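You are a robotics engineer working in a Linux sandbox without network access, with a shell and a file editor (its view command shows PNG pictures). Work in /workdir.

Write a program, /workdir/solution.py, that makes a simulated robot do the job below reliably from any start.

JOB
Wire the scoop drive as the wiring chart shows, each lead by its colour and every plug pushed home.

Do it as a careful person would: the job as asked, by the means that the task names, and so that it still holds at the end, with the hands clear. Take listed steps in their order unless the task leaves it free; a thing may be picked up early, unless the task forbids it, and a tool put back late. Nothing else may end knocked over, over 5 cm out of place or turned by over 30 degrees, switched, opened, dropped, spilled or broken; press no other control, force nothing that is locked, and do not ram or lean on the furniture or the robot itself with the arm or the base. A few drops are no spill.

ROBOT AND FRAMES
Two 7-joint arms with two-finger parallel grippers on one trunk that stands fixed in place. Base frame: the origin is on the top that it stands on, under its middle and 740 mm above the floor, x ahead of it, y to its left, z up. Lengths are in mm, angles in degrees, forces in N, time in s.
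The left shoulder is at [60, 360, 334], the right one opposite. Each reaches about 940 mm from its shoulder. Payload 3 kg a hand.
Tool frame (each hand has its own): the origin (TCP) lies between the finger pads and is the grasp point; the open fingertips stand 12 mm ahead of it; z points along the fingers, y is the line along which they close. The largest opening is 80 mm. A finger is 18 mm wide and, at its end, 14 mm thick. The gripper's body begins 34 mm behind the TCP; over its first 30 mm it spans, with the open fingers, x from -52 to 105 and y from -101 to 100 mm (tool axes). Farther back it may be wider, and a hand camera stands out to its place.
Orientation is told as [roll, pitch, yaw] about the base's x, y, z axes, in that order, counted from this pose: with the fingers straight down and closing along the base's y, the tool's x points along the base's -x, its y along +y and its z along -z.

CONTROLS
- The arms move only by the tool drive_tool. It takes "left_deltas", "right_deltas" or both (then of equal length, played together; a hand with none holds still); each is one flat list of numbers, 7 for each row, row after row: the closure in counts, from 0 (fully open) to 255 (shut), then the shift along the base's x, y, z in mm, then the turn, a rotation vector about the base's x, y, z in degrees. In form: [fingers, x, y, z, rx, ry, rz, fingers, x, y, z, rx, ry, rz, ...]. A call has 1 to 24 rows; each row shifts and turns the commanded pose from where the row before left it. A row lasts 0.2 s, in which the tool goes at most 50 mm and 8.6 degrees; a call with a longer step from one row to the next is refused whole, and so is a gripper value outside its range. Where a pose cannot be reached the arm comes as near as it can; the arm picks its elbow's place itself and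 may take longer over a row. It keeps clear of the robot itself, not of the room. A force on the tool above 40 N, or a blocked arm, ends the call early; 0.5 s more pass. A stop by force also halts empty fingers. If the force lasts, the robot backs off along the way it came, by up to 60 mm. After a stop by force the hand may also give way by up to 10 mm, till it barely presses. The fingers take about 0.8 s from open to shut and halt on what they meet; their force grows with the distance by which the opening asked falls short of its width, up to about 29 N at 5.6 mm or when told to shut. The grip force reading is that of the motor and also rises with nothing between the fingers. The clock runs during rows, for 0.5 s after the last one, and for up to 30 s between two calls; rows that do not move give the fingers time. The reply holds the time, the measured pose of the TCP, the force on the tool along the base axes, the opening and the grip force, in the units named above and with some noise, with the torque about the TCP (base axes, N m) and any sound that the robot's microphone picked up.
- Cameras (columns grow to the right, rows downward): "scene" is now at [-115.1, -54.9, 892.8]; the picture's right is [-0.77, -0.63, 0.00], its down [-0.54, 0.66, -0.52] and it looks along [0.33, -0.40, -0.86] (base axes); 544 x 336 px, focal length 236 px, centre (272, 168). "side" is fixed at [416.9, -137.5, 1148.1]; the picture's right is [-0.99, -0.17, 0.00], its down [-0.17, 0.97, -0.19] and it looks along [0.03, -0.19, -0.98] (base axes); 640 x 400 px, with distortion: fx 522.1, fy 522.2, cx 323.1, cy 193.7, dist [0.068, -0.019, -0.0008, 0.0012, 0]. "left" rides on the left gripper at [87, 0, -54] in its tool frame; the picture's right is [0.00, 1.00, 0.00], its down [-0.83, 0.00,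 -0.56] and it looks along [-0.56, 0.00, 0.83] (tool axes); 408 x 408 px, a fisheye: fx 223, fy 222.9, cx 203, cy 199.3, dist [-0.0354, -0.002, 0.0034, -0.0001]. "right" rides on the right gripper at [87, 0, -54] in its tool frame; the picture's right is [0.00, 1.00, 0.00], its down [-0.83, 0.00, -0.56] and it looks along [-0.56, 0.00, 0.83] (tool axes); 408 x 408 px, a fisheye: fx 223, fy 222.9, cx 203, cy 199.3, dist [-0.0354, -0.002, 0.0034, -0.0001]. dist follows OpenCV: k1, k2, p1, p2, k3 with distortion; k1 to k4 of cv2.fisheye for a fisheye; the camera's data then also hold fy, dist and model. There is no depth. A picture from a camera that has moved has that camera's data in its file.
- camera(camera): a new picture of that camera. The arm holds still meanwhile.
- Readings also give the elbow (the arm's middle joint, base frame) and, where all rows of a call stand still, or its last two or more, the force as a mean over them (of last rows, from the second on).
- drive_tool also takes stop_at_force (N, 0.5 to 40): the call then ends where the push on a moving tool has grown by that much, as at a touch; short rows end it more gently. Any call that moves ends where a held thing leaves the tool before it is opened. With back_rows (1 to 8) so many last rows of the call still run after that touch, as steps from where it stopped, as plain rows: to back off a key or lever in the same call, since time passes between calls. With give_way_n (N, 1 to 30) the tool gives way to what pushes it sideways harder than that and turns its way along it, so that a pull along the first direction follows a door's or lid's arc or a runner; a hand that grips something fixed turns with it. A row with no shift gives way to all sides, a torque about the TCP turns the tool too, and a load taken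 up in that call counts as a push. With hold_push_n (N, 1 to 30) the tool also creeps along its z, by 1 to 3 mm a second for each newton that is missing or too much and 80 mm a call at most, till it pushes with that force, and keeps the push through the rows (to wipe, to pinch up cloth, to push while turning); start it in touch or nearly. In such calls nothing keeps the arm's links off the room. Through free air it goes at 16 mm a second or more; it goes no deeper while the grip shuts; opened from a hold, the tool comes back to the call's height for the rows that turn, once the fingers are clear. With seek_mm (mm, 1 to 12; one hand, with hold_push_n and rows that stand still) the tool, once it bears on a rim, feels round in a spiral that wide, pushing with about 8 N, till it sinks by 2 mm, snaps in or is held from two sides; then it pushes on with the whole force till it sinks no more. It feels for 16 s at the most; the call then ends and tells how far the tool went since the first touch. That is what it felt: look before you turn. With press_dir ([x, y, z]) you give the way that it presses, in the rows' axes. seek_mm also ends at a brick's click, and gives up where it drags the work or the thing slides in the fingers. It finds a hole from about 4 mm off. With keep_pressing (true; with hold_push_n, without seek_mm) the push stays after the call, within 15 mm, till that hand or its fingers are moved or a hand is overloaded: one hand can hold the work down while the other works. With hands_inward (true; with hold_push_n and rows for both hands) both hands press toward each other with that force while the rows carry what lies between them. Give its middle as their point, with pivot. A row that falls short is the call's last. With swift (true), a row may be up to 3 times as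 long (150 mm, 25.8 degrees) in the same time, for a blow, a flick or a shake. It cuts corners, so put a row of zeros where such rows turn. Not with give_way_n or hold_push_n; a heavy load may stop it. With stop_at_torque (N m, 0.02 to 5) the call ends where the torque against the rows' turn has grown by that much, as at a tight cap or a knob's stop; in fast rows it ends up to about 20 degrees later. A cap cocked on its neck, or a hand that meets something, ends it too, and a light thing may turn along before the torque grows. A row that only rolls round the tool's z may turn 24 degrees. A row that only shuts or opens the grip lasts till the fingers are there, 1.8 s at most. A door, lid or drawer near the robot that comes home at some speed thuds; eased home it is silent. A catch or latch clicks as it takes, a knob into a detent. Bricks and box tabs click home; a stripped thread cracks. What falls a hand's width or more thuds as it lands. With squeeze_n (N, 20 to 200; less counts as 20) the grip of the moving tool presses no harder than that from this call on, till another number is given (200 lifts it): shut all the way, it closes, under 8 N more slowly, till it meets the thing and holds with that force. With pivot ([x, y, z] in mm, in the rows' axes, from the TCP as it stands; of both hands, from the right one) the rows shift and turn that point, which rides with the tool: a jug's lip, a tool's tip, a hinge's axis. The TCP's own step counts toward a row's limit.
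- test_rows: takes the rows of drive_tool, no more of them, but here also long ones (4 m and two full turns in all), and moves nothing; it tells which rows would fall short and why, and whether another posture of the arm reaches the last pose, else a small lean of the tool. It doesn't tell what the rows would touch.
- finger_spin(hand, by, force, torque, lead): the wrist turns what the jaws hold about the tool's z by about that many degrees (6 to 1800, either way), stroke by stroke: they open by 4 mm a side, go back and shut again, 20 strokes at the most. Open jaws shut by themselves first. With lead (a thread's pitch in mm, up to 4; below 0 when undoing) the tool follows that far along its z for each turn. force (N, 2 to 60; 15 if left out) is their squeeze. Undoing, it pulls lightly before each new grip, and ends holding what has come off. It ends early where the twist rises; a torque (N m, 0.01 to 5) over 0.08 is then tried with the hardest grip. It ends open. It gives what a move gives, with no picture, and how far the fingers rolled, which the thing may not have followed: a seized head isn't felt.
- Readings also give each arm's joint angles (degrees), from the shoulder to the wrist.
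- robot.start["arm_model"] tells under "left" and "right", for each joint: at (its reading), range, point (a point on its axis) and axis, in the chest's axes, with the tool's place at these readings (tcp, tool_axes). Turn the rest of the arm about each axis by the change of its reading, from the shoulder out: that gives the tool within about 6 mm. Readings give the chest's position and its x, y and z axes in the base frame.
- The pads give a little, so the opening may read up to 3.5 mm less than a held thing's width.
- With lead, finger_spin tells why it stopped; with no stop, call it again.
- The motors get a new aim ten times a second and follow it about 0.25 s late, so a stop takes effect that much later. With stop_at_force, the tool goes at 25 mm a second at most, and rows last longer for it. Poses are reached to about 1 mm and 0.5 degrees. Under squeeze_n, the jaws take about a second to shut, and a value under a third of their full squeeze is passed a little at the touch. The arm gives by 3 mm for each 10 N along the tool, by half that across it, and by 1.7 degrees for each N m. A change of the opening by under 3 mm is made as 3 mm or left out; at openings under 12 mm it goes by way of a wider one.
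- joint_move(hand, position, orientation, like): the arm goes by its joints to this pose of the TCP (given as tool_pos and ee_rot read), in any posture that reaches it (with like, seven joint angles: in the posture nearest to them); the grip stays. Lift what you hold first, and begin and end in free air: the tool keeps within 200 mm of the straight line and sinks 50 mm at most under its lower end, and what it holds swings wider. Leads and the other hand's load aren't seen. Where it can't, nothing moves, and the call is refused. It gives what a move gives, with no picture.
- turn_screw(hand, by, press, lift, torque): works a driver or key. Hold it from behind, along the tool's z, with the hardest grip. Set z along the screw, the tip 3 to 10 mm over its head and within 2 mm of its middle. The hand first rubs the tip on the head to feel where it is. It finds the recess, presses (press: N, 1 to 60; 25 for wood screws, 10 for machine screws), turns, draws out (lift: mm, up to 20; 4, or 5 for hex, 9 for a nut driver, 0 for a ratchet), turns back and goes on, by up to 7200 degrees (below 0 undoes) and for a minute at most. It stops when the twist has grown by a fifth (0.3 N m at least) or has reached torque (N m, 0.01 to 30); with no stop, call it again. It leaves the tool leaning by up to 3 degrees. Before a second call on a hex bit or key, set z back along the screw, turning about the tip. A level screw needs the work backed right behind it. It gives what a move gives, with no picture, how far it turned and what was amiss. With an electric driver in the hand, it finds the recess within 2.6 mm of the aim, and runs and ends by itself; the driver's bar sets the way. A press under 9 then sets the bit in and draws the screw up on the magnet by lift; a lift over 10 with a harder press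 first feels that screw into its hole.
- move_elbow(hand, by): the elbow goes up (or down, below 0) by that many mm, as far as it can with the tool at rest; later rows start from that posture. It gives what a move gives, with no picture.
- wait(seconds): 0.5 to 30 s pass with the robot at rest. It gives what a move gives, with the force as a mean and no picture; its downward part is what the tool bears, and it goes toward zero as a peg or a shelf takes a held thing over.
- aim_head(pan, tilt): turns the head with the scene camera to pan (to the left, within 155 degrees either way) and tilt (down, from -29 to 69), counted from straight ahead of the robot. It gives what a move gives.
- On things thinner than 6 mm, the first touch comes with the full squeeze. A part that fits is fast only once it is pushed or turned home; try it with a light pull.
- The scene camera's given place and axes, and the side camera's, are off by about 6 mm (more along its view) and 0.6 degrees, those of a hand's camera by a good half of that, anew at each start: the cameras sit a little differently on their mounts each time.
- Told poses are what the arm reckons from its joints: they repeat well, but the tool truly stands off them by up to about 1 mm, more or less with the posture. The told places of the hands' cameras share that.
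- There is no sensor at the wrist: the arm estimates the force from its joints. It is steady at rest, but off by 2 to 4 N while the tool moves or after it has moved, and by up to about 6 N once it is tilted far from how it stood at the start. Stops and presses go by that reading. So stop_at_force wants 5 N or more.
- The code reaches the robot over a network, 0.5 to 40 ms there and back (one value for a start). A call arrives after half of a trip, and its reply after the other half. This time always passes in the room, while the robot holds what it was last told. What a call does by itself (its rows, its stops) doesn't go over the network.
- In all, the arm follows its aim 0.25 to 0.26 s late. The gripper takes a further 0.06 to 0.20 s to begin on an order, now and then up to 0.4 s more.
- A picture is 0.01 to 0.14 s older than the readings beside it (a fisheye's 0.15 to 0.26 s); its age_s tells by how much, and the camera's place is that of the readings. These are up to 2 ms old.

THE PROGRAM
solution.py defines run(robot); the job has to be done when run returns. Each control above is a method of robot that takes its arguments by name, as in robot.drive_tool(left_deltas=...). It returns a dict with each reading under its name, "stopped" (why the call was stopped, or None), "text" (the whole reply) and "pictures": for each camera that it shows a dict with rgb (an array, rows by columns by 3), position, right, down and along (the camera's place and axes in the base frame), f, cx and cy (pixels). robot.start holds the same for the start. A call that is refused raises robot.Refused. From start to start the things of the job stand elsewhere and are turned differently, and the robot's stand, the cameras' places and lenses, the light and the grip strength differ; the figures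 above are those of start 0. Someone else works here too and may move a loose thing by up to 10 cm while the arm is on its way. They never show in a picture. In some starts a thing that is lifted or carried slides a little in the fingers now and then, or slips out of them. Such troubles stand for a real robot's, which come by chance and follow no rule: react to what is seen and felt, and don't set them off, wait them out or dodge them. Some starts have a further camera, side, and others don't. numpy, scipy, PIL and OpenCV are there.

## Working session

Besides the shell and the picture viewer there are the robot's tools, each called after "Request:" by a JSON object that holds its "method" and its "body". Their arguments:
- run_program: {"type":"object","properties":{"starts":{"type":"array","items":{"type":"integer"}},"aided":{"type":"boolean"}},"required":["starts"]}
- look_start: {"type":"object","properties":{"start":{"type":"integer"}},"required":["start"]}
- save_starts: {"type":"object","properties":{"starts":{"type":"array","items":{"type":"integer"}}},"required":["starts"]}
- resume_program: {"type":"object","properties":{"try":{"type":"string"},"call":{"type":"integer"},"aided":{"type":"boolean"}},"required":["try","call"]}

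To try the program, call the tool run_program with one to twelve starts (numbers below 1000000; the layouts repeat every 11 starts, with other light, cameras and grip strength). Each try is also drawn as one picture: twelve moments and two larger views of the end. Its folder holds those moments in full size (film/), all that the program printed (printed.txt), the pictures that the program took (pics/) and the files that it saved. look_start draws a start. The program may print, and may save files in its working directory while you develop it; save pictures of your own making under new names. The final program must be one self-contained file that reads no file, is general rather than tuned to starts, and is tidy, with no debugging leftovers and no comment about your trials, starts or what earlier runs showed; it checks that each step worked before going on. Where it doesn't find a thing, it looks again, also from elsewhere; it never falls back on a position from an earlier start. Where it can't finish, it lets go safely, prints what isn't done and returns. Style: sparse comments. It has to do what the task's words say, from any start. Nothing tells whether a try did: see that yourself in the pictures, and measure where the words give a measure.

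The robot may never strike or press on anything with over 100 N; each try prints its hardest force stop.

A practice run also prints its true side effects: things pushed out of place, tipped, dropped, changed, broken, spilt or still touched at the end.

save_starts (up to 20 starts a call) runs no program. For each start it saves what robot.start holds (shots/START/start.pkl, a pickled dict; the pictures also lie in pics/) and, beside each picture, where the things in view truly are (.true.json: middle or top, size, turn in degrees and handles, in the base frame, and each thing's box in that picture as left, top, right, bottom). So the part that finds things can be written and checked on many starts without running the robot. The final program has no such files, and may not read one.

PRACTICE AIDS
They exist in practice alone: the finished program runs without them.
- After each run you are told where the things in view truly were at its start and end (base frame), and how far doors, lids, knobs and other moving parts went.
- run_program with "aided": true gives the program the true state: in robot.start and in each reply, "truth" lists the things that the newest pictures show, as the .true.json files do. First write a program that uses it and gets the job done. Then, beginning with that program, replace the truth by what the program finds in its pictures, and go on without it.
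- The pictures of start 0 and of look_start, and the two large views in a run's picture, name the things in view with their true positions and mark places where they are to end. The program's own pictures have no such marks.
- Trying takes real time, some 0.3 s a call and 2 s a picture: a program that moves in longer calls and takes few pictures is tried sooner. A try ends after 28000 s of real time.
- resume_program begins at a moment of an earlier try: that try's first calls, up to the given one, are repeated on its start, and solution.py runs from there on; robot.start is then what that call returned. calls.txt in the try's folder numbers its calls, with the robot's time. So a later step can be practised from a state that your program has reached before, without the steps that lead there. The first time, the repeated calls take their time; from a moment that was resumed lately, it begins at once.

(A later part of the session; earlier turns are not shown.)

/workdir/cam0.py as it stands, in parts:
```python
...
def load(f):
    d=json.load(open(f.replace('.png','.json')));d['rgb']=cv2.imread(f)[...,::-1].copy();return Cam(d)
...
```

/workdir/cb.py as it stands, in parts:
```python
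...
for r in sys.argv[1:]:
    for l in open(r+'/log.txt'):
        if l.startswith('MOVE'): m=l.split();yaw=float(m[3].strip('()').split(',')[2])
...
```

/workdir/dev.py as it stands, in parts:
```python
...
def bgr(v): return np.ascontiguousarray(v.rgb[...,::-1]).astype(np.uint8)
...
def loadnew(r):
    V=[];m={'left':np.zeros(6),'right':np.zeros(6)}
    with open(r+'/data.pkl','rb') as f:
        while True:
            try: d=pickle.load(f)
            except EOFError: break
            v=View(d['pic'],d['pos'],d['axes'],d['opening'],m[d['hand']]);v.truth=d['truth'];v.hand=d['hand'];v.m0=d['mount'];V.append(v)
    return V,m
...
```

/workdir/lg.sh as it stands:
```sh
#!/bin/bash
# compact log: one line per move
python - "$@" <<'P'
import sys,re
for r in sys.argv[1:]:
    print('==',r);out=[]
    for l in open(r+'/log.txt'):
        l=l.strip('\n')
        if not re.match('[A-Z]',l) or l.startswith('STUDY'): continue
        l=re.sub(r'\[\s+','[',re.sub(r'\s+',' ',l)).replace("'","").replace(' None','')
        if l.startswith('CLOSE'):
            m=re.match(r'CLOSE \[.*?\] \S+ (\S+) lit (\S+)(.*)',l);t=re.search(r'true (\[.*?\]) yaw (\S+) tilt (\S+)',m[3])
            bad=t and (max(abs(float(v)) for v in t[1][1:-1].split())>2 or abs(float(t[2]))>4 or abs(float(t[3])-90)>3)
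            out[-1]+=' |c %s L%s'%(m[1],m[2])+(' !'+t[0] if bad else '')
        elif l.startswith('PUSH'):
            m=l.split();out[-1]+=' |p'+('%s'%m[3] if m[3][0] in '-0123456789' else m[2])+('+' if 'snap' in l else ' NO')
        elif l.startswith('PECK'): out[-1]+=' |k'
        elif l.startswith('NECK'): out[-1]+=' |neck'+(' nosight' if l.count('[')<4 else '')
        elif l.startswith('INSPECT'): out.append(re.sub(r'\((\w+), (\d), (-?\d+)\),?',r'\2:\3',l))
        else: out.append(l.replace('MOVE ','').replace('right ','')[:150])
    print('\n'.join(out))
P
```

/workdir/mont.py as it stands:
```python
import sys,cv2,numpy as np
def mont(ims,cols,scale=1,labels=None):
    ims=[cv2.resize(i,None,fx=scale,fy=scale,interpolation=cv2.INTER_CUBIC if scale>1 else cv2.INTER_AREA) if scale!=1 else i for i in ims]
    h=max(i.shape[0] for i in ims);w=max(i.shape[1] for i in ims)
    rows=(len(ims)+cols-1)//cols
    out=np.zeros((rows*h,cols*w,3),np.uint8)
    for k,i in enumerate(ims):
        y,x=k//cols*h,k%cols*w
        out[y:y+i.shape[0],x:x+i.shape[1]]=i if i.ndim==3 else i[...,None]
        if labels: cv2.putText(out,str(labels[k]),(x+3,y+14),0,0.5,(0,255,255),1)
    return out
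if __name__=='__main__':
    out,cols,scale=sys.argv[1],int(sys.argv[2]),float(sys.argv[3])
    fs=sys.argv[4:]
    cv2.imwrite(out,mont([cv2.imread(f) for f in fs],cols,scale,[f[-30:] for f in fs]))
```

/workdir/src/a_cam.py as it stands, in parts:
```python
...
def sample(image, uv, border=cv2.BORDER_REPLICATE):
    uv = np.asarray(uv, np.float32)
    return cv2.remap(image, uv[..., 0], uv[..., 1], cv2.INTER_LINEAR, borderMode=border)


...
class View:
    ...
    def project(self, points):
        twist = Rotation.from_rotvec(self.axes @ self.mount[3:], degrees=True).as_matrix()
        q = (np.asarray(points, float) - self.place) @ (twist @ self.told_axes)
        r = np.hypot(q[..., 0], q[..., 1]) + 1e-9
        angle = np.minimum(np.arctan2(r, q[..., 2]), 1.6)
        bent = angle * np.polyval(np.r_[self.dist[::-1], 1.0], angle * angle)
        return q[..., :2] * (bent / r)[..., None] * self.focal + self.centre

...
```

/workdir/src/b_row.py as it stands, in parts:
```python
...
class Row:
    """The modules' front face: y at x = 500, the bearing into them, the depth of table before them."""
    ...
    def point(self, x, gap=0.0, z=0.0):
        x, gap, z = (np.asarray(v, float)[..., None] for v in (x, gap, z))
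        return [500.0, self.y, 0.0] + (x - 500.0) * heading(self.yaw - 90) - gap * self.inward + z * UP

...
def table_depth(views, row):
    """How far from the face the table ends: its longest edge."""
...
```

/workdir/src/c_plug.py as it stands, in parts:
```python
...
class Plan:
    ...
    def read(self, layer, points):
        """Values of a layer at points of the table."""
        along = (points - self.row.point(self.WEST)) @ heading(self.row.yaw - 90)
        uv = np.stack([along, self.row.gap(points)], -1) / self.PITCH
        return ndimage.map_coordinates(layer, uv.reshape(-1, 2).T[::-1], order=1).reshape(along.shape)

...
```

```bash
cd /workdir; ./lg.sh runs/026_start18 runs/026_start4 runs/026_start3 runs/026_start8 runs/026_start10
```

```text
== runs/026_start18
rake green (843,48,-1) s727 via (843,130,0) v-59
rake green (470,38,179) s514 via (470,145,0) v-54
insert black (440,170,179) s464 via (440,170,179) v9 -> (742,146,11) |c 0.61 L16.1
SETBACK something is in the fingers way [444.6 -318.6 24.2] 27.1 [12. 20. -5. 148. 9. 24. -180.]
relocate orange (494,164,169) s414 via (876,156,-6) v-28 |c 0.37 L24.3 !true [-4.2 0.2 0.5] yaw -162 tilt 90
relocate black (440,168,177) rightR s464 via (396,144,180) v6 |c 0.81 L2.0
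insert black (398,145,-179) s464 via (398,145,179) v30 -> (742,149,10) |c 0.80 L0.7 |p2.8+
insert black (750,153,6) s661 via (750,153,6) v29 |c 0.88 L1.6 !true [3.4 -1.5 0. ] yaw -0 tilt 90 |p2.6+
insert green (829,130,-10) s727 via (768,120,3) v20 -> (465,134,168) |c 0.72 L2.5 !true [3.2 -0.9 0.5] yaw 1 tilt 90 |p2.5+
insert green (432,148,174) s514 via (432,148,174) v26 |c 0.63 L4.8 !true [2.8 0.3 0.5] yaw 0 tilt 90 |p3.6+
INSPECT False [0:-100 0:-100 0:-100 0:-100 1:0 1:0 1:0 1:1 0:-100 0:-100]
INSPECT False [0:-100 0:-100 0:-100 0:-100 1:-1 1:0 1:0 1:1 0:-100 0:-100]
END [red, red, orange, orange, blue, blue] t=352 
== runs/026_start4
rake red (309,80,-4) s253 via (309,130,0) v-28
rake orange (452,78,-9) s416 via (452,130,0) v-24
rake black (526,63,-178) s466 via (525,145,0) v-29
relocate red (298,130,-25) rightR s253 via (684,240,341) v-10 |c 0.59 L1.6 !true [4.6 -0.3 0.5] yaw -0 tilt 90
insert red (392,135,161) leftR s142 via (300,132,161) v29 -> (365,160,-0) |c 0.70 L2.4 |p2.4+
insert red (343,226,-19) leftR s253 via (343,226,-19) v17 |c 0.66 L10.6 !true [2.5 -2.1 0.5] yaw -0 tilt 90 |p2.1+
relocate orange (435,131,-30) s416 via (804,216,-15) v-7 |c 0.72 L1.0
insert orange (508,121,165) s319 via (360,216,165) v6 -> (536,183,-8) |c 0.61 L0.5 !true [0.5 -1.2 2.5] yaw 0 tilt 81 |p5.8 NO |p1.2+
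rake black (888,55,2) s663 via (888,190,0) v-58
insert black (542,146,-161) s466 via (542,146,172) v-75 -> (740,171,4) |c 0.81 L5.6
SETBACK something is in the fingers way [546.8 -296.7 24.6] 26.9 [16. 30. -8. 129. 3. 34. -192.]
rake black (542,147,-161) s466 via (542,220,0) v-70
rake orange (514,230,-25) s416 via (514,175,0) v-42
rake black (529,155,168) s466 via (529,220,0) v-39
rake orange (512,234,-25) s416 via (512,175,0) v-40
rake black (529,156,168) s466 via (529,220,0) v-32
rake orange (509,230,-25) s416 via (508,175,0) v-32
insert green (799,248,-10) s729 via (852,240,-7) v-1 -> (496,198,-171) |c 0.72 L1.4
SETBACK the plug slipped out [846. -390.1 74.8] 0.0 [6. 57. -10. 73. 11. 39. 0.]
insert green (821,211,4) s729 via (744,132,11) v-6 -> (451,188,179) |c 0.73 L6.7 |p0.1+
insert green (444,190,-179) s516 via (444,190,181) v-1 |c 0.45 L22.9 !true [3. -2. 0.5] yaw 0 tilt 89 |p2.7+
insert blue (661,192,-11) s841 via (756,192,6) v21 -> (481,206,174) |c 0.76 L5.2 |p0.4+
insert blue (495,227,-176) s566 via (495,227,184) v29 |c 0.67 L1.0 !true [2.4 -1. 0. ] yaw 0 tilt 90 |p1.4+
insert orange (521,176,3) s416 via (521,176,3) v-120 |c 0.70 L35.3
SETBACK something is in the fingers way [519.7 -327.6 25.9] 21.0 [6. 26. -0. 149. 6. -6. -2.]
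rake orange (520,176,1) s416 via (519,205,0) v-107
SETBACK something is in the fingers way [520.4 -302.4 25.5] 10.1 [-2. 25. 9. 141. 25. 14. -108.]
insert orange (523,174,9) s416 via (523,174,9) v-180 |c 0.70 L48.6
SETBACK something is in the fingers way [518.2 -328. 25.3] 21.0 [5. 26. 2. 148. 16. -6. -12.]
rake black (530,154,167) s466 via (530,220,0) v-48
rake orange (503,235,-29) s416 via (503,190,0) v-16
insert black (529,177,168) s466 via (468,204,168) v-78 -> (737,185,0) |c 0.81 L5.8
SETBACK something is in the fingers way [532.8 -330.1 26.5] 26.9 [27. 30. -22. 131. 26. 35. -184.]
insert orange (514,204,-13) s416 via (514,204,-13) v-90 |c 0.73 L15.2
SETBACK something is in the fingers way [512.7 -355.2 25.6] 21.0 [10. 25. -10. 150. -12. -7. 27.]
insert orange (514,204,-13) s416 via (514,204,-13) v-134 |c 0.72 L17.7
SETBACK something is in the fingers way [512.1 -354.5 25.1] 21.0 [8. 26. -11. 149. -26. -6. 38.]
rake orange (514,204,-12) s416 via (514,145,0) v-58
insert orange (532,153,9) s416 via (532,153,9) v-119 |c 0.71 L34.7
SETBACK something is in the fingers way [531.2 -305.2 25.6] 21.0 [10. 27. 1. 145. 25. -4. -19.]
insert orange (532,152,9) s416 via (532,152,9) v-165 |c 0.72 L38.7
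SETBACK something is in the fingers way [530.6 -304.9 25.6] 21.0 [11. 27. 0. 146. 22. -4. -14.]
insert black (535,132,159) s466 via (468,204,159) v-114 -> (738,182,1) |c 0.67 L29.1 !true [2.8 -1. 0. ] yaw -0 tilt 90
SETBACK something is in the fingers way [539.5 -285.2 26.7] 26.9 [14. 28. -5. 130. 16. 33. -164.]
insert black (534,132,159) s466 via (468,204,159) v-145 -> (738,182,1) |c 0.67 L22.7 !true [2.2 -1.1 0. ] yaw -1 tilt 90
SETBACK something is in the fingers way [539.6 -285.1 26.7] 26.9 [5. 28. 3. 131. 8. 32. -160.]
rake black (536,131,159) s466 via (536,190,0) v-64
INSPECT True [1:-2 1:-1 1:2 0:-100 0:-100 0:-100 0:-100 1:0 1:0 1:0]
RESEAT green 729.0 0.0
SETBACK the fingers did not close on the plug [730.4 -167.8 48.2] 0.0 [18. 47. -5. 92. 23. 40. -92.]
rake green (503,52,108) s516 via (503,130,0) v-1
insert green (511,127,129) s516 via (511,127,129) v28 |c 0.63 L3.1 !true [2.5 -1. 0.5] yaw -0 tilt 90 |p2.0+
insert black (888,194,1) s663 via (720,168,7) v-11 -> (430,199,-171) |c 0.88 L0.4 |p1.5+
insert black (373,130,161) s466 via (373,130,161) v2 |c 0.57 L20.8 |p-2.5+
insert orange (514,211,-17) s416 via (514,211,-17) v-50 |c 0.71 L0.3 |p2.8+
END [] t=997 stops so far: 1, the hardest at 40 N
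== runs/026_start3
rake red (303,64,-1) s253 via (304,130,0) v-41
relocate red (301,134,-15) rightR s253 via (684,192,349) v-20 |c 0.43 L17.8 !true [4.6 -0.4 0.5] yaw -2 tilt 90
insert red (380,149,177) leftR s141 via (300,204,177) v16 -> (364,166,-2) |c 0.56 L10.6 !true [3. -0.8 0.5] yaw -1 tilt 90 |p1.2+
insert red (345,192,-9) leftR s253 via (345,192,-9) v11 |c 0.68 L14.4 |p2.3+
relocate orange (488,183,-18) s416 via (720,204,-12) v4 |c 0.75 L0.7
relocate black (558,108,-177) rightR s466 via (516,144,192) v-5 |c 0.83 L1.5 !true [2.4 -0.9 0. ] yaw 0 tilt 90
insert black (516,145,-166) s466 via (372,216,194) v-4 -> (707,111,17) |c 0.85 L2.4 |p-0.7+
rake black (736,97,34) s663 via (736,130,0) v10
insert black (740,126,11) s663 via (740,126,11) v30 |c 0.91 L0.8 |p1.1+
insert green (782,179,-16) s729 via (732,120,-7) v-23 -> (445,85,151) |c 0.74 L5.0 |p-0.7+
insert orange (413,144,167) s319 via (360,168,167) v27 -> (539,175,-5) |c 0.69 L3.6 |p1.5+
insert orange (521,210,-20) s416 via (521,210,-20) v18 |c 0.76 L9.8 |p-0.6+
insert blue (656,218,0) s841 via (656,218,0) v28 -> (479,190,171) |c 0.77 L3.5 |p0.3+
insert blue (500,243,-171) s566 via (500,243,189) v29 |c 0.72 L2.6 |p-0.5+
rake green (436,102,158) s516 via (436,130,0) v-92
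insert green (436,128,172) s516 via (436,128,172) v27 |c 0.71 L3.9 |p0.7+
INSPECT False [1:0 1:0 1:3 1:1 1:0 1:0 1:0 1:0 1:0 1:1]
END [] t=539 
== runs/026_start8
rake red (324,46,-1) s253 via (324,145,0) v-45
relocate red (298,140,-36) rightR s253 via (720,192,350) v-9 |c 0.47 L12.6
insert red (413,133,168) leftR s141 via (413,133,168) v11 -> (367,143,5) |c 0.68 L14.4 !true [2.5 0.1 0.5] yaw -1 tilt 90 |p3.6+
insert red (356,177,-1) leftR s253 via (356,177,-1) v28 |c 0.73 L3.1 !true [3.3 -0.5 0.5] yaw -0 tilt 90 |p3.3+
rake orange (391,61,130) s318 via (391,130,0) v-2
insert orange (359,114,152) s318 via (359,114,152) v23 -> (536,185,-8) |c 0.70 L0.2 !true [0.2 1.8 0.5] yaw 89 tilt 90 |p1.4+
insert orange (522,228,-24) s416 via (522,228,-24) v12 |c 0.75 L14.3 !true [-1.1 -0.6 0.5] yaw -178 tilt 90 |p-5.0 NO |p-5.0 NO |p-2.4 NO |p-5.1 NO
SETBACK the plug did not click home [415.5 -179.2 43.2] 12.1 [-25. 24. 38. 154. -40. 6. -41.]
insert orange (531,156,4) s416 via (531,156,4) v29 |c 0.74 L1.0 !true [0.7 -0.5 0.5] yaw 33 tilt 90 |p2.7+
insert black (520,110,180) s466 via (384,240,180) v23 -> (720,137,11) |c 0.87 L1.5 |p1.7+
insert black (737,141,20) s663 via (737,141,20) v30 |c 0.90 L0.9 |p1.6+
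insert green (822,241,-10) s729 via (756,144,7) v25 -> (461,183,180) |c 0.77 L2.9 |p1.0+
insert green (443,187,-174) s516 via (443,187,186) v27 |c 0.72 L4.2 |p1.7+
insert blue (701,238,1) s841 via (756,192,2) v29 -> (477,188,170) |c 0.78 L1.5 |p2.5+
insert blue (488,216,-177) s566 via (488,216,183) v29 |c 0.77 L1.4 |p1.6+
INSPECT False [1:0 1:0 1:2 1:0 1:0 1:-1 1:0 1:0 1:0 1:0]
END [] t=527 
== runs/026_start10
rake red (300,60,-4) s251 via (300,130,0) v-41
rake black (771,103,0) s662 via (771,130,0) v-29
relocate red (295,128,-18) rightR s251 via (684,216,346) v-17 |c 0.50 L14.6 !true [5.4 0.5 0.5] yaw -2 tilt 90
insert red (378,163,172) leftR s139 via (300,204,172) v2 -> (359,173,-4) |c 0.51 L17.9 |p2.6+
relocate orange (432,160,-4) s414 via (828,192,-10) v1 |c 0.74 L1.2
insert orange (517,153,172) s317 via (420,132,172) v30 -> (542,151,3) |c 0.73 L0.4 |p1.7+
rake orange (520,221,-16) s414 via (520,175,0) v-16
insert orange (518,174,6) s414 via (518,174,6) v-6 |c 0.68 L25.7 |p0.4+
insert black (770,134,-8) s662 via (768,240,-8) v-9 -> (442,109,165) |c 0.87 L2.5 |p0.9+
insert black (427,101,144) s464 via (427,101,144) v29 |c 0.89 L1.5 |p1.6+
insert green (539,165,176) s515 via (420,180,176) v20 -> (776,139,11) |c 0.73 L4.6 |p0.7+
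insert green (792,148,16) s728 via (792,148,16) v22 |c 0.77 L7.7 |p0.2+
insert blue (782,261,-19) s839 via (840,120,11) v29 -> (478,198,172) |c 0.79 L1.8 |p0.6+
insert red (328,202,-9) leftR s251 via (328,202,-9) v29 |c 0.71 L1.5 |p2.3+
insert blue (485,210,-178) s565 via (485,210,182) v29 |c 0.76 L1.0 |p0.6+
INSPECT False [1:-1 1:0 1:2 1:0 1:0 1:0 1:1 1:0 1:0 1:0]
END [] t=510 
```

```bash
cd /workdir; grep -n "STUDY\|^   [a-z]* \[" runs/026_start18/log.txt | head -12 | cut -c1-250; cat > pp.py <<'E'
# plan pictures of a run: python pp.py run first last [step]
from dev import *
import sys,re
r=sys.argv[1];V,m=loadnew(r)
log=open(r+'/log.txt').read().split('\n')
y=float(re.search(r'Row\(y=(?:np.float64\()?(-[\d.]+)',' '.join(log))[1])
sets=[];looks=[]
for l in log:
    if l.startswith('look'): looks.append(int(l.split()[1]))
    if l.startswith('MOVE'): sets.append((looks[-2:],l[5:60]))
ims=[]
for k in map(int,sys.argv[2:]):
    S=[V[i] for i in sets[k][0]]
    for v in S: v.mount=v.m0
    row=Row(y,90.,298.)
    xs,g=np.arange(230,960,1.),np.arange(-10,310,1.)
    pts=row.point(xs[None],g[:,None],5.)
    a=[sample(bgr(v),v.project(pts)) for v in S]
    im=np.where((xs>585)[None,:,None],a[0],a[1]).copy()
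    cv2.putText(im,'%d %s'%(k,sets[k][1]),(3,312),0,.45,(0,0,255),1)
    ims.append(im)
if len(ims)%2: ims.append(0*im)
cv2.imwrite('v/pp.png',np.vstack([np.hstack(ims[i:i+2]) for i in range(0,len(ims),2)]))
E
python pp.py runs/026_start4 0 3 7 9 11 13 21 27
```

```text
27:STUDY Row(y=np.float64(-149.3346151084762), yaw=np.float64(90.1410530713098), depth=0.0) {'red': [0, 1], 'orange': [2, 3], 'green': [5, 8], 'blue': [6, 9], 'black': [4, 7]} [[138.7 250.9 316.9 414.  464.2 514.1 564.  660.9 727.1 839.3]
34:   red []
35:   orange [('rak', 495.0, -143)]
36:   black [('ins', 441.0, 26), ('rel', 441.0, 7), ('rel', 441.0, 5), ('rel', 441.0, -18), ('rak', 441.0, 8), ('ins', 805.0, -7), ('rel', 805.0, -12), ('rak', 805.0, -26)]
37:   green [('rak', 469.0, -77), ('rak', 843.0, -59)]
38:   blue []
50:   red []
51:   orange [('rak', 495.0, -141)]
52:   black [('ins', 442.0, 29), ('rel', 442.0, 8), ('rel', 442.0, 6), ('rel', 442.0, -17), ('rak', 442.0, 9), ('ins', 804.0, -132), ('rel', 804.0, -121), ('rak', 804.0, -138)]
53:   green [('rak', 470.0, -54), ('ins', 826.0, -179), ('rel', 826.0, -165), ('rak', 826.0, -95)]
54:   blue []
67:   red []
```

View /workdir/v/pp.png

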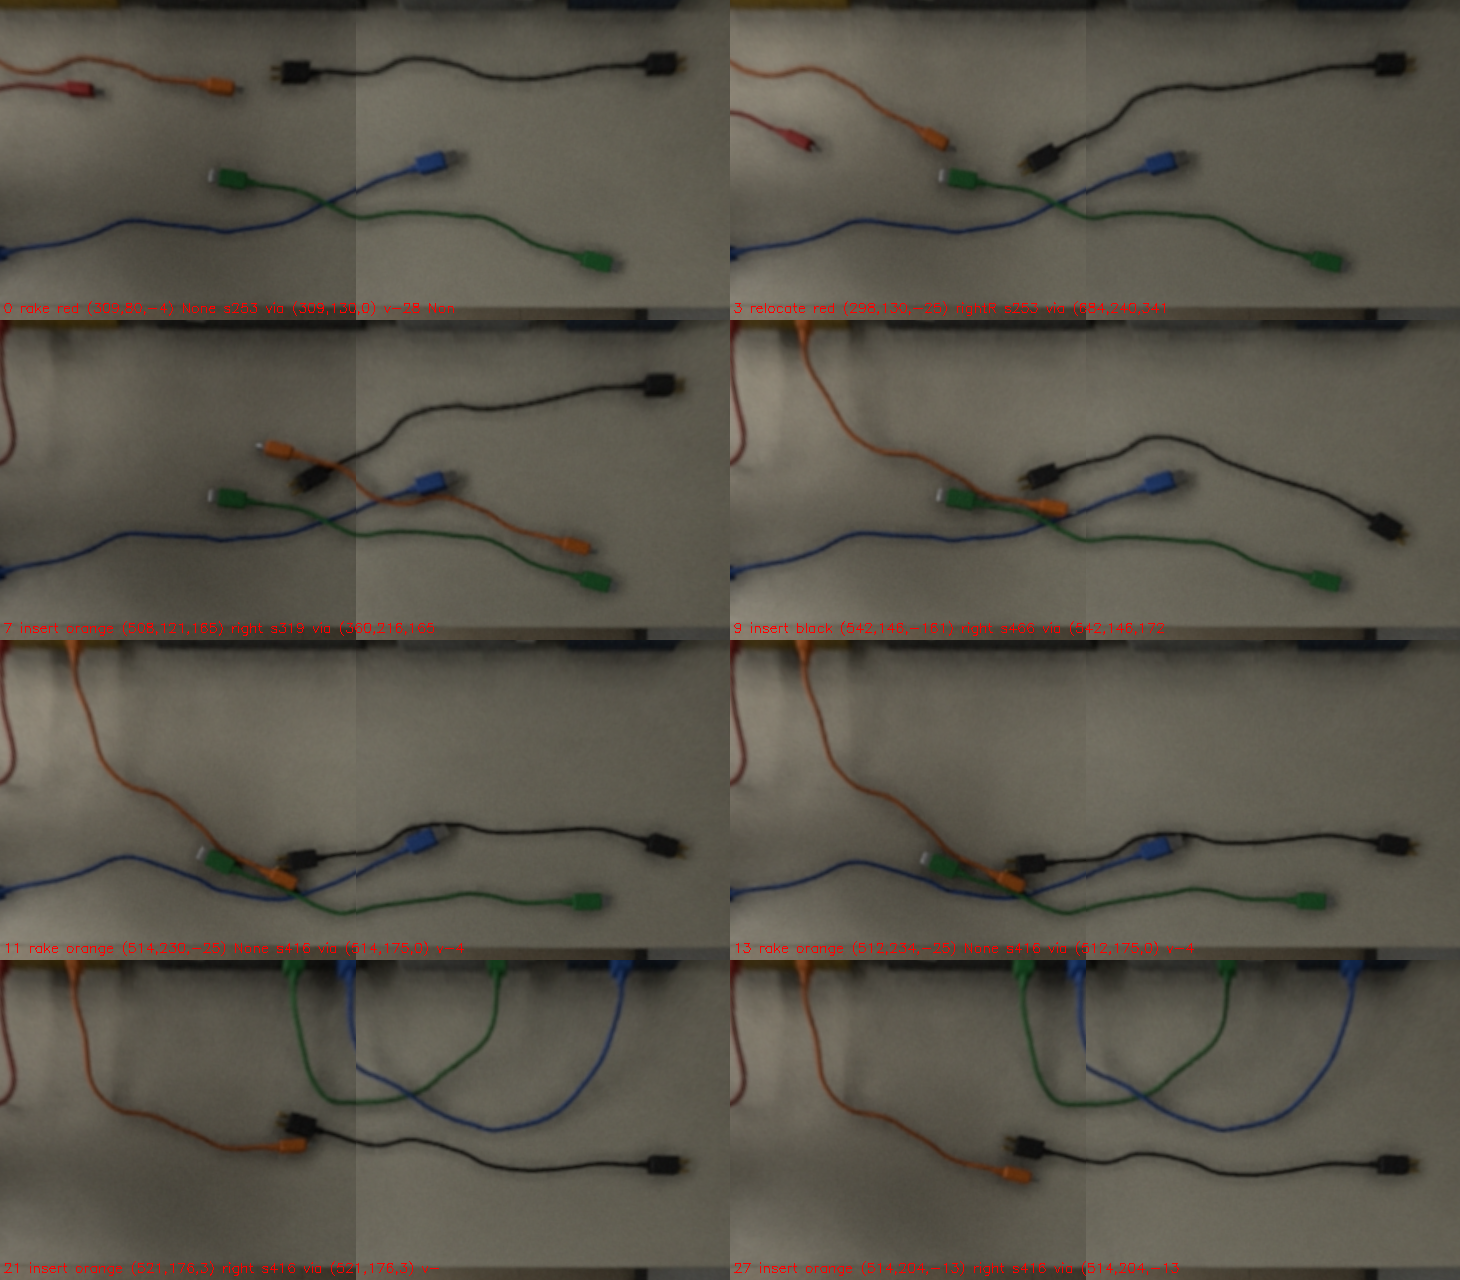

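```bash
cd /workdir; grep  "^   black \[" runs/026_start4/log.txt | sed -n '9,36p' | tr -d "'" | sed 's/\.0//g' | cut -c1-170 | awk 'NR%3==1'; cat > td.py <<'E'
from dev import *
import sys,re
for r in sys.argv[1:]:
    V,m=loadnew(r)
    log=open(r+'/log.txt').read()
    y,yaw=map(float,re.search(r'Row\(y=np.float64\((-[\d.]+)\), yaw=np.float64\(([\d.]+)',log).groups())
    for v in V[:3]: v.mount=V[10].m0
    print(r,table_depth(V[:3],Row(y,yaw)))
E
python td.py runs/02[456]_*; python pp.py runs/026_start18 0 2 3 4
```

```text
   black [(ins, 542, -119), (rel, 542, -129), (rel, 542, -140), (rak, 542, -111), (rak, 888, -58)]
   black [(ins, 532, 16), (rel, 532, 3), (rel, 532, 1), (rak, 532, -97)]
   black [(ins, 529, -92), (rel, 529, -100), (rel, 529, -102), (rak, 529, -32)]
   black [(ins, 531, -145), (rel, 531, -145), (rel, 531, -107), (rak, 531, -48)]
   black [(ins, 531, -149), (rel, 531, -142), (rel, 531, -104), (rak, 531, -80)]
   black [(ins, 530, -107), (rel, 530, -103), (rel, 530, -105), (rak, 530, -51)]
   black [(ins, 529, -78), (rel, 529, -94), (rel, 529, -96), (rak, 529, -84)]
   black [(ins, 528, -117), (rel, 528, -134), (rel, 528, -96), (rak, 528, -84)]
   black [(ins, 535, -114), (rel, 535, -106), (rel, 535, -108), (rak, 535, -66)]
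   black [(ins, 522, -172), (rel, 522, -152), (rel, 522, -114), (rak, 522, -118), (ins, 887, -9), (rel, 887, -33), (rak, 887, -27)]
runs/024_start1 298.5
runs/024_start2 298.5
runs/024_start5 298.5
runs/024_start9 297.0
runs/025_start0 298.5
runs/025_start2 298.5
runs/025_start6 300.0
runs/025_start7 298.5
runs/026_start10 298.5
runs/026_start18 255.0
runs/026_start3 298.5
runs/026_start4 295.5
runs/026_start8 298.5
```

View /workdir/v/pp.png

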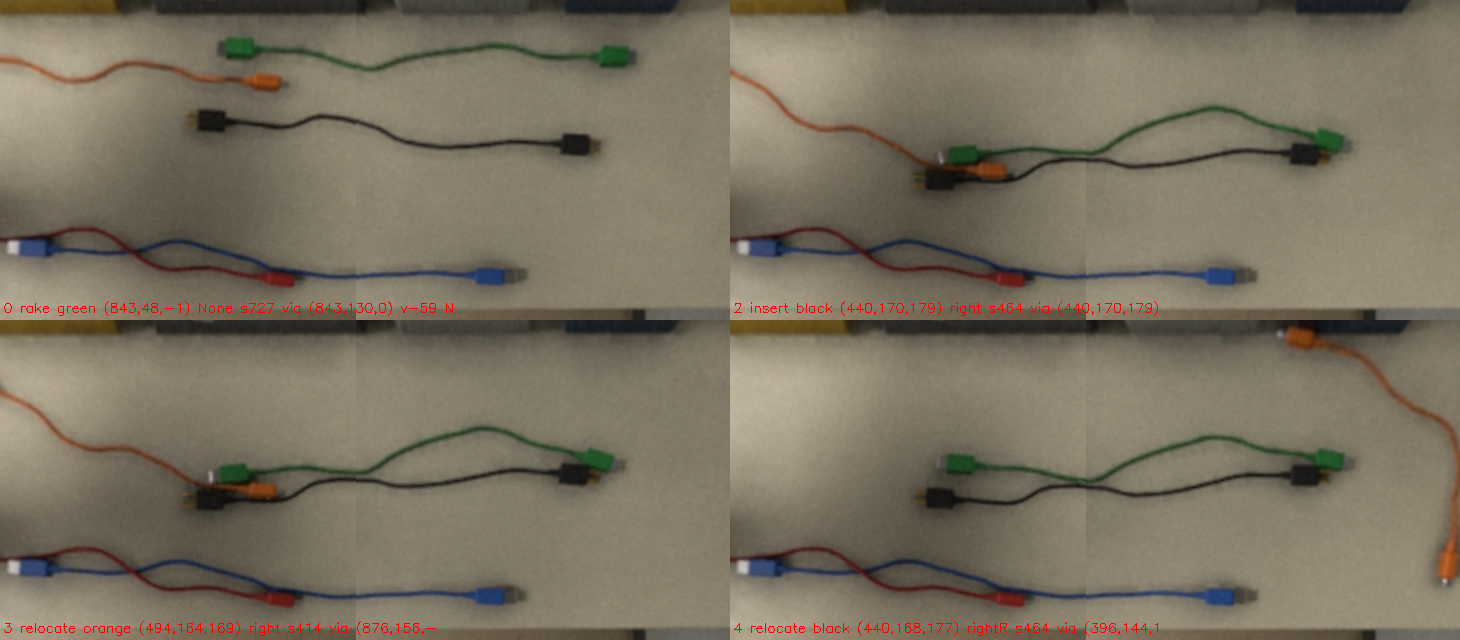

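```bash
cd /workdir; cat tl.py; python tl.py runs/026_start3 orange | tail -12; python tl.py runs/026_start4 green | tail -12; python tl.py runs/026_start8 orange | tail -22
```

```text
import sys,pickle,numpy as np
r,c=sys.argv[1:3];last=None;n=0
L=open(r+'/log.txt').read().split('\n');ctx={};cur=''
for l in L:
    if l.startswith('MOVE'): cur=l[:60]
    if l.startswith('look'): ctx[int(l.split()[1])]=cur
known=[]
with open(r+'/data.pkl','rb') as f:
    while True:
        try: d=pickle.load(f)
        except EOFError: break
        T=sorted([(t['centre'],t['yaw']+90,t['tilt'],t['foot_top_z']) for t in d['truth'] if t['name']==c+' plug'])
        new=[t for t in T if all(np.linalg.norm(np.array(t[0])-k[0])>2.5 for k in known[-3:])]
        known+=new
        if new: print(n,ctx[n],[(*map(int,t[0]),int(t[1]),t[2]) for t in T])
        n+=1
0  [(127, -197, 7, 162, 90), (425, -294, 7, -18, 90)]
12 MOVE rake red (303,64,-1) None s253 via (304,130,0) v-41 Non [(135, -204, 7, 143, 90), (421, -299, 7, 8, 90)]
15 MOVE relocate red (301,134,-15) rightR s253 via (684,192,349 [(191, -232, 7, 163, 90), (487, -332, 7, -20, 90)]
26 MOVE relocate orange (488,183,-18) right s416 via (720,204,- [(413, -292, 7, 168, 90), (719, -353, 7, -12, 90)]
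43 MOVE insert orange (413,144,167) right s319 via (360,168,167 [(317, -166, 34, 88, 90), (521, -360, 7, -19, 90)]
46 MOVE insert orange (521,210,-20) right s416 via (521,210,-20 [(317, -166, 34, 88, 90), (415, -164, 34, 90, 89)]
40 MOVE rake black (542,147,-161) None s466 via (542,220,0) v-7 [(450, -364, 6, 154, 89), (816, -401, 6, 1, 90)]
42 MOVE rake orange (514,230,-25) None s416 via (514,175,0) v-4 [(444, -341, 6, 186, 89), (811, -401, 6, -11, 90)]
44 MOVE rake black (529,155,168) None s466 via (529,220,0) v-39 [(443, -368, 6, 157, 89), (810, -401, 6, -2, 90)]
46 MOVE rake orange (512,234,-25) None s416 via (512,175,0) v-4 [(437, -343, 6, 188, 89), (804, -400, 6, -13, 90)]
48 MOVE rake black (529,156,168) None s466 via (529,220,0) v-32 [(437, -363, 6, 156, 89), (803, -400, 6, -4, 90)]
50 MOVE rake orange (509,230,-25) None s416 via (508,175,0) v-3 [(431, -339, 6, 187, 88), (798, -399, 6, -10, 90)]
53 MOVE insert green (799,248,-10) right s729 via (852,240,-7)  [(449, -338, 6, 174, 87), (820, -361, 6, 5, 90)]
56 MOVE insert green (821,211,4) right s729 via (744,132,11) v- [(442, -341, 6, 182, 89), (728, -164, 34, 90, 91)]
59 MOVE insert green (444,190,-179) right s516 via (444,190,181 [(515, -164, 34, 90, 90), (728, -164, 34, 90, 91)]
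102 MOVE rake black (536,131,159) None s466 via (536,190,0) v-64 [(504, -204, 6, 102, 90), (724, -166, 34, 77, 91)]
108 MOVE rake green (503,52,108) None s516 via (503,130,0) v-1 N [(512, -278, 6, 129, 90), (725, -167, 32, 82, 95)]
111 MOVE insert green (511,127,129) right s516 via (511,127,129) [(515, -164, 34, 90, 89), (725, -167, 32, 82, 95)]
0  [(106, -181, 11, 142, 89), (395, -260, 7, 9, 90)]
12 MOVE rake red (324,46,-1) None s253 via (324,145,0) v-45 Non [(107, -182, 11, 138, 89), (382, -314, 7, -2, 90)]
15 MOVE relocate red (298,140,-36) rightR s253 via (720,192,350 [(418, -211, 8, 100, 83), (613, -380, 7, 7, 90)]
20 MOVE insert red (413,133,168) leftR s141 via (413,133,168) v [(391, -212, 7, 210, 90), (652, -375, 7, 65, 86)]
25 MOVE rake orange (391,61,130) None s318 via (391,130,0) v-2  [(359, -263, 7, 241, 90), (653, -375, 7, 79, 90)]
28 MOVE insert orange (359,114,152) right s318 via (359,114,152 [(318, -164, 34, 141, 90), (523, -377, 7, 158, 90)]
31 MOVE insert orange (522,228,-24) right s416 via (522,228,-24 [(318, -164, 34, 143, 90), (531, -306, 7, 36, 90)]
34 MOVE insert orange (531,156,4) right s416 via (531,156,4) v2 [(318, -164, 34, 144, 90), (415, -164, 34, 61, 90)]
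35 MOVE insert orange (531,156,4) right s416 via (531,156,4) v2 [(318, -164, 34, 144, 90), (415, -164, 34, 61, 90)]
```

```bash
cd /workdir; grep -n "MOVE insert orange (413" -A16 runs/026_start3/log.txt | cut -c1-420 | sed "s/'press_dir': \[[^]]*\]//" | tail -11; echo; grep -n "MOVE insert orange (522" -A30 runs/026_start8/log.txt | sed "s/'press_dir': \[[^]]*\]//" | cut -c1-330 | sed -n '4,24p'
```

```text
292-right 5 {} [ 416.5 -292.6   18.7] [0.0, -12.0, 167.3] 12.2 [0.4, 0.3, 2.2] [  16.   19.   -4.  152.   18.   21. -173.] None t=378 
293-right 6 {} [ 364.1 -318.7   74.3] [0.0, -12.0, 167.2] 12.2 [0.7, 0.0, 1.6] [  16.    1.   -8.  165.   10.   26. -169.] None t=380 
294-test [ 318.5 -163.9   45.9] every row is in reach
295-right 10 {} [ 318.3 -247.    76.3] [0.1, -11.8, 89.9] 12.1 [0.5, -1.7, 1.2] [  28.   -2.    4.  172.   69.   11. -125.] None t=382 
296-right 7 {} [ 318.2 -193.    44.6] [-0.3, -13.8, 89.9] 12.1 [0.3, -2.6, 0.4] [  32.   11.   10.  161.   96.    8. -144.] None t=384 
297-angles (0.0, 1.5)
298-right 2 {} [ 319.1 -179.8   45.6] [-0.2, -13.4, 90.4] 12.1 [1.4, -1.5, -0.3] [  34.   11.   11.  160.   94.    8. -140.] None t=385 
299-right 10 {'hold_push_n': 26.0, , 'seek_mm': 4} [ 317.6 -168.6   46. ] [1.1, -13.0, 87.9] 12.1 [0.7, 4.0, -0.7] [  34.   11.   12.  160.   89.    7. -131.] stopped in row 10 (right hand): it sank and bears again, or is held from two sides; the commanded pose is now the measured one t=393 the right tool went since the first touch: [-0.9, 5.9, 0.7] | hear
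300-PUSH 26.0 4 1.5 t=393 the right tool went since the first touch: [-0.9, 5.9, 0.7] | heard: snap | stopped in row 10 (right han
301-right 3 {} [ 317.6 -168.6   45.9] [1.1, -13.0, 87.9] 21.1 [0.6, -1.7, 0.5] [  34.   11.   12.  160.   89.    7. -131.] None t=394 
302-right 1 {} [ 317.  -181.1   76.1] [1.2, -12.9, 87.9] 21.1 [1.2, -0.7, -1.0] [  34.    2.   10.  167.   72.   10. -116.] None t=395 

197-CLOSE [1.  0.2 0. ] 1 0.75 lit 14.3 true [-1.1 -0.6  0.5] yaw -178 tilt 90 [0.0, 13.0]
198-right 2 {} [ 519.8 -375.7   40. ] [-0.1, -12.1, -23.9] 21.1 [2.2, 1.6, 0.9] [ 13.  23. -14. 149.  -8.  -3.  32.] None t=257 
199-right 1 {'stop_at_force': 12} [ 520.1 -375.    18.4] [-0.1, -12.1, -23.4] 21.1 [0.4, 1.3, -0.4] [ 12.  27. -13. 148.  -8.  -6.  32.] None t=258 
200-right 5 {} [ 520.1 -375.    18.5] [-0.1, -12.1, -23.3] 12.1 [0.2, 1.1, -0.3] [ 12.  27. -13. 148.  -8.  -6.  32.] None t=260 
201-right 4 {} [ 519.2 -375.1   74.7] [0.0, -11.9, -24.2] 12.1 [-0.8, 1.6, -1.5] [ 15.  16. -16. 151.  -8.   3.  32.] None t=261 
202-test [ 415.5 -162.9   45.5] every row is in reach
203-right 14 {} [ 415.6 -246.1   75. ] [0.2, -12.0, 89.5] 12.1 [1.5, -1.6, -0.6] [-60.  22.  61. 160. -36.  12. -55.] None t=264 
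204-right 7 {} [ 415.9 -192.4   43.9] [-0.3, -13.5, 90.6] 12.1 [2.6, 2.0, -0.7] [-32.  26.  40. 155. -42.   4. -44.] None t=266 
205-angles (0.0, 1.5)
206-right 2 {} [ 414.9 -179.1   44.9] [0.1, -13.8, 90.0] 12.1 [1.8, 1.0, 1.4] [-30.  26.  40. 155. -41.   4. -42.] None t=267 
207-right 10 {'hold_push_n': 26.0, , 'seek_mm': 4} [ 415.5 -160.6   46.4] [-0.2, -10.5, 90.0] 12.1 [-0.1, -2.7, 0.2] [-22.  24.  37. 153. -40.   6. -38.] stopped in row 10 (right hand): it sank and bears again, or is held from two sides; the commanded pose is now the measured one t=276 the right tool went since the first touch: 
208-PUSH 26.0 4 -5.0 t=276 the right tool went since the first touch: [0.0, 4.1, 0.9] | stopped in row 10 (right hand): it sank and
209-right 4 {} [ 415.5 -160.6   46.3] [-0.2, -10.5, 90.0] 17.1 [0.5, -1.5, 0.3] [-22.  24.  37. 153. -40.   6. -38.] None t=278 
210-right 1 {} [ 415.6 -162.8   41.7] [0.1, -16.3, 89.9] 17.1 [0.3, 1.7, -0.3] [-28.  28.  40. 154. -40.   2. -42.] None t=278 
211-right 5 {} [ 415.5 -162.7   41.6] [0.1, -16.4, 89.9] 12.1 [0.2, 2.1, -0.4] [-28.  28.  40. 154. -41.   2. -42.] None t=280 
212-right 3 {} [ 415.7 -161.9   42.8] [-0.1, -12.2, 90.2] 12.1 [1.5, 0.3, -3.8] [-23.  25.  37. 153. -40.   5. -39.] None t=282 
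213-right 10 {'hold_push_n': 30.0, } [ 415.4 -160.8   42.7] [0.1, -11.4, 89.9] 12.1 [-1.3, -28.2, -1.5] [-22.  25.  37. 153. -40.   6. -38.] None t=284 
214-PUSH 30.0 None -5.0 t=284 
215-right 4 {} [ 415.6 -168.6   43.6] [-0.3, -12.3, 90.2] 12.4 [-0.4, 1.6, 1.0] [-24.  25.  37. 154. -40.   4. -40.] None t=285 
216-right 2 {} [ 415.  -181.1   42.2] [0.4, -11.2, 89.8] 12.1 [0.3, 1.3, 1.1] [-26.  25.  38. 154. -40.   6. -41.] None t=286 
217-right 1 {} [ 415.9 -178.5   43.1] [0.1, -13.5, 90.0] 12.1 [1.4, -0.4, 0.5] [-29.  26.  39. 154. -40.   4. -43.] None t=287 
```

```bash
cd /workdir; python - <<'E'
import pickle,glob
for r in sorted(glob.glob('runs/0[12]*')):
    seen={}
    try: f=open(r+'/data.pkl','rb')
    except: continue
    while True:
        try: d=pickle.load(f)
        except EOFError: break
        if not isinstance(d,dict): break
        for t in d['truth']:
            if t['name'].endswith('plug') and t['centre'][2]>25 and t['centre'][1]>(-222 if r.endswith('start2') else -172):
                seen.setdefault((t['name'][:3],round(t['centre'][0]/25)),set()).add((*t['centre'],t['yaw'],t['tilt']))
    odd={k:v for k,v in seen.items() if any(abs(p[3])>0.5 and abs(p[3])<15 or abs(p[4]-90)>1.5 for p in v)}
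    if odd: print(r,odd)
E
cat runs/026_start3/printed.txt | head; ls runs/026_start3
```

```text
runs/011_start10 {('gre', 21): {(515.0, -165.0, 35.0, 0.0, 87), (515.0, -165.0, 35.0, 1.0, 87), (516.0, -165.0, 35.0, 1.0, 88)}, ('gre', 29): {(728.0, -164.0, 34.0, 0.0, 89), (728.0, -164.0, 35.0, 0.0, 88)}, ('blu', 34): {(840.0, -162.0, 35.0, 0.0, 88), (840.0, -162.0, 35.0, 0.0, 89)}, ('ora', 17): {(415.0, -164.0, 35.0, 0.0, 88)}}
runs/011_start5 {('gre', 21): {(515.0, -165.0, 35.0, 0.0, 87)}}
runs/011_start9 {('gre', 21): {(515.0, -164.0, 34.0, 0.0, 89), (515.0, -164.0, 35.0, 0.0, 88), (515.0, -164.0, 35.0, 0.0, 89)}}
runs/016_start1 {('blu', 25): {(615.0, -167.0, 34.0, 0.0, 90), (615.0, -167.0, 34.0, -1.0, 90), (615.0, -167.0, 35.0, -1.0, 89)}}
runs/017_start1 {('blu', 36): {(891.0, -162.0, 34.0, 3.0, 91), (891.0, -162.0, 34.0, 1.0, 91)}}
runs/018_start0 {('ora', 17): {(415.0, -164.0, 35.0, 0.0, 88)}, ('gre', 21): {(515.0, -165.0, 35.0, 0.0, 87), (515.0, -165.0, 35.0, 0.0, 88)}, ('gre', 29): {(728.0, -164.0, 35.0, 0.0, 88)}, ('blu', 23): {(565.0, -162.0, 35.0, 0.0, 88)}, ('red', 6): {(140.0, -165.0, 35.0, 85.0, 87)}}
runs/018_start5 {('red', 6): {(140.0, -164.0, 34.0, 0.0, 90), (140.0, -164.0, 35.0, 0.0, 88), (140.0, -164.0, 35.0, 0.0, 89), (140.0, -164.0, 34.0, 0.0, 89)}, ('ora', 17): {(414.0, -164.0, 34.0, -3.0, 91), (415.0, -164.0, 35.0, 0.0, 88), (415.0, -164.0, 34.0, -1.0, 91), (414.0, -165.0, 34.0, -3.0, 92), (414.0, -165.0, 33.0, -4.0, 93), (414.0, -165.0, 34.0, -3.0, 91), (414.0, -165.0, 33.0, -3.0, 93), (415.0, -164.0, 34.0, -1.0, 90), (414.0, -165.0, 33.0, -4.0, 92), (414.0, -165.0, 33.0, -3.0, 92), (415.0, -164.0, 34.0, -1.0, 89)}, ('bla', 19): {(465.0, -163.0, 34.0, 1.0, 91), (465.0, -163.0, 34.0, 0.0, 90)}, ('gre', 21): {(515.0, -165.0, 35.0, 0.0, 87), (515.0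, -165.0, 35.0, 1.0, 88)}, ('gre', 29): {(728.0, -164.0, 35.0, 0.0, 88)}, ('blu', 34): {(840.0, -162.0, 35.0, 0.0, 88), (840.0, -162.0, 35.0, 0.0, 89)}, ('blu', 23): {(565.0, -163.0, 35.0, 0.0, 88)}}
runs/018_start9 {('red', 6): {(140.0, -165.0, 35.0, 0.0, 88), (140.0, -165.0, 35.0, 0.0, 87), (140.0, -165.0, 34.0, 0.0, 89), (140.0, -165.0, 35.0, 0.0, 89), (140.0, -165.0, 34.0, 0.0, 90)}, ('ora', 13): {(318.0, -164.0, 35.0, -73.0, 87), (319.0, -165.0, 33.0, 61.0, 93), (319.0, -165.0, 34.0, 27.0, 91), (319.0, -165.0, 33.0, 62.0, 93), (319.0, -165.0, 34.0, 25.0, 90), (319.0, -165.0, 33.0, 63.0, 93), (319.0, -165.0, 33.0, 58.0, 92), (319.0, -165.0, 34.0, 26.0, 90), (319.0, -165.0, 33.0, 64.0, 93), (319.0, -165.0, 34.0, 27.0, 90), (319.0, -165.0, 33.0, 59.0, 93), (319.0, -165.0, 34.0, 23.0, 90)}, ('gre', 21): {(515.0, -164.0, 34.0, 0.0, 89), (515.0, -164.0, 35.0, 0.0, 88)}, ('blu', 34): {(840.0, -162.0, 34.0, 0.0, 89), (840.0, -162.0, 35.0, 0.0, 88)}, ('ora', 17): {(415.0, -164.0, 34.0, 130.0, 90), (414.0, -167.0, 34.0, -76.0, 91), (414.0, -167.0, 34.0, -77.0, 91), (415.0, -164.0, 35.0, 92.0, 88), (415.0, -164.0, 34.0, -96.0, 91), (414.0, -167.0, 34.0, -80.0, 91), (415.0, -164.0, 34.0, 142.0, 90), (415.0, -164.0, 35.0, 93.0, 88), (414.0, -167.0, 34.0, -75.0, 91), (414.0, -167.0, 34.0, -79.0, 91), (415.0, -164.0, 34.0, 134.0, 90), (414.0, -164.0, 34.0, -93.0, 91)}}
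runs/019_start5 {('ora', 17): {(415.0, -164.0, 35.0, 0.0, 87)}}
runs/020_start9 {('red', 6): {(140.0, -165.0, 35.0, 0.0, 88)}, ('ora', 13): {(318.0, -170.0, 32.0, 0.0, 95), (318.0, -171.0, 39.0, -1.0, 78), (317.0, -168.0, 39.0, -1.0, 75), (317.0, -168.0, 39.0, -1.0, 76)}}
runs/021_start9 {('red', 6): {(140.0, -165.0, 35.0, 0.0, 88)}, ('ora', 13): {(318.0, -170.0, 32.0, 1.0, 95), (317.0, -168.0, 39.0, -2.0, 76)}}
runs/022_start9 {('red', 6): {(140.0, -165.0, 35.0, 0.0, 88)}, ('ora', 13): {(318.0, -169.0, 32.0, -1.0, 95), (317.0, -169.0, 38.0, -1.0, 78)}}
runs/023_start9 {('red', 6): {(140.0, -165.0, 35.0, 0.0, 88)}, ('ora', 13): {(318.0, -170.0, 32.0, -1.0, 95), (318.0, -171.0, 34.0, -1.0, 90), (317.0, -169.0, 38.0, -1.0, 78), (318.0, -164.0, 34.0, -1.0, 90)}}
runs/024_start1 {('red', 8): {(190.0, -165.0, 35.0, 0.0, 87)}}
runs/024_start2 {('red', 10): {(252.0, -214.0, 35.0, -78.0, 87), (252.0, -214.0, 35.0, -79.0, 87)}, ('ora', 13): {(318.0, -215.0, 34.0, 0.0, 90), (318.0, -215.0, 34.0, 1.0, 89)}}
runs/024_start5 {('red', 10): {(252.0, -164.0, 35.0, 0.0, 87)}, ('ora', 13): {(318.0, -164.0, 34.0, 0.0, 90), (318.0, -164.0, 34.0, 1.0, 90)}, ('gre', 21): {(515.0, -164.0, 35.0, 0.0, 87)}}
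runs/024_start9 {('red', 6): {(140.0, -164.0, 35.0, 0.0, 87), (140.0, -165.0, 35.0, 0.0, 88)}, ('red', 10): {(253.0, -165.0, 35.0, 2.0, 88)}, ('ora', 13): {(318.0, -164.0, 34.0, 1.0, 89)}}
runs/025_start0 {('ora', 13): {(319.0, -165.0, 33.0, 1.0, 92), (318.0, -165.0, 33.0, 1.0, 92)}}
runs/025_start2 {('red', 6): {(141.0, -215.0, 35.0, 0.0, 87), (140.0, -215.0, 35.0, 0.0, 88)}, ('red', 10): {(252.0, -214.0, 35.0, 0.0, 88)}, ('gre', 29): {(728.0, -214.0, 33.0, 0.0, 92)}}
runs/025_start6 {('red', 6): {(140.0, -164.0, 34.0, 0.0, 89), (140.0, -164.0, 34.0, -1.0, 89)}}
runs/025_start7 {('bla', 19): {(465.0, -164.0, 34.0, 0.0, 90), (465.0, -163.0, 34.0, 0.0, 90), (465.0, -164.0, 34.0, 1.0, 91)}, ('bla', 26): {(661.0, -163.0, 34.0, -3.0, 90), (662.0, -163.0, 34.0, 0.0, 90)}}
runs/026_start3 {('red', 6): {(140.0, -164.0, 34.0, -1.0, 89)}, ('ora', 13): {(317.0, -166.0, 34.0, -2.0, 90)}}
runs/026_start4 {('red', 10): {(252.0, -164.0, 35.0, 0.0, 87)}, ('gre', 29): {(725.0, -167.0, 32.0, -8.0, 95), (724.0, -166.0, 34.0, -13.0, 91), (728.0, -164.0, 34.0, 0.0, 91), (725.0, -167.0, 32.0, -8.0, 94), (725.0, -167.0, 32.0, -8.0, 96)}, ('gre', 21): {(515.0, -164.0, 34.0, 0.0, 89), (515.0, -164.0, 34.0, 0.0, 90), (515.0, -165.0, 33.0, 0.0, 94), (515.0, -165.0, 33.0, 1.0, 94)}}
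calls.txt
data.pkl
film
film.png
log.txt
pics
printed.txt
solution.py
```

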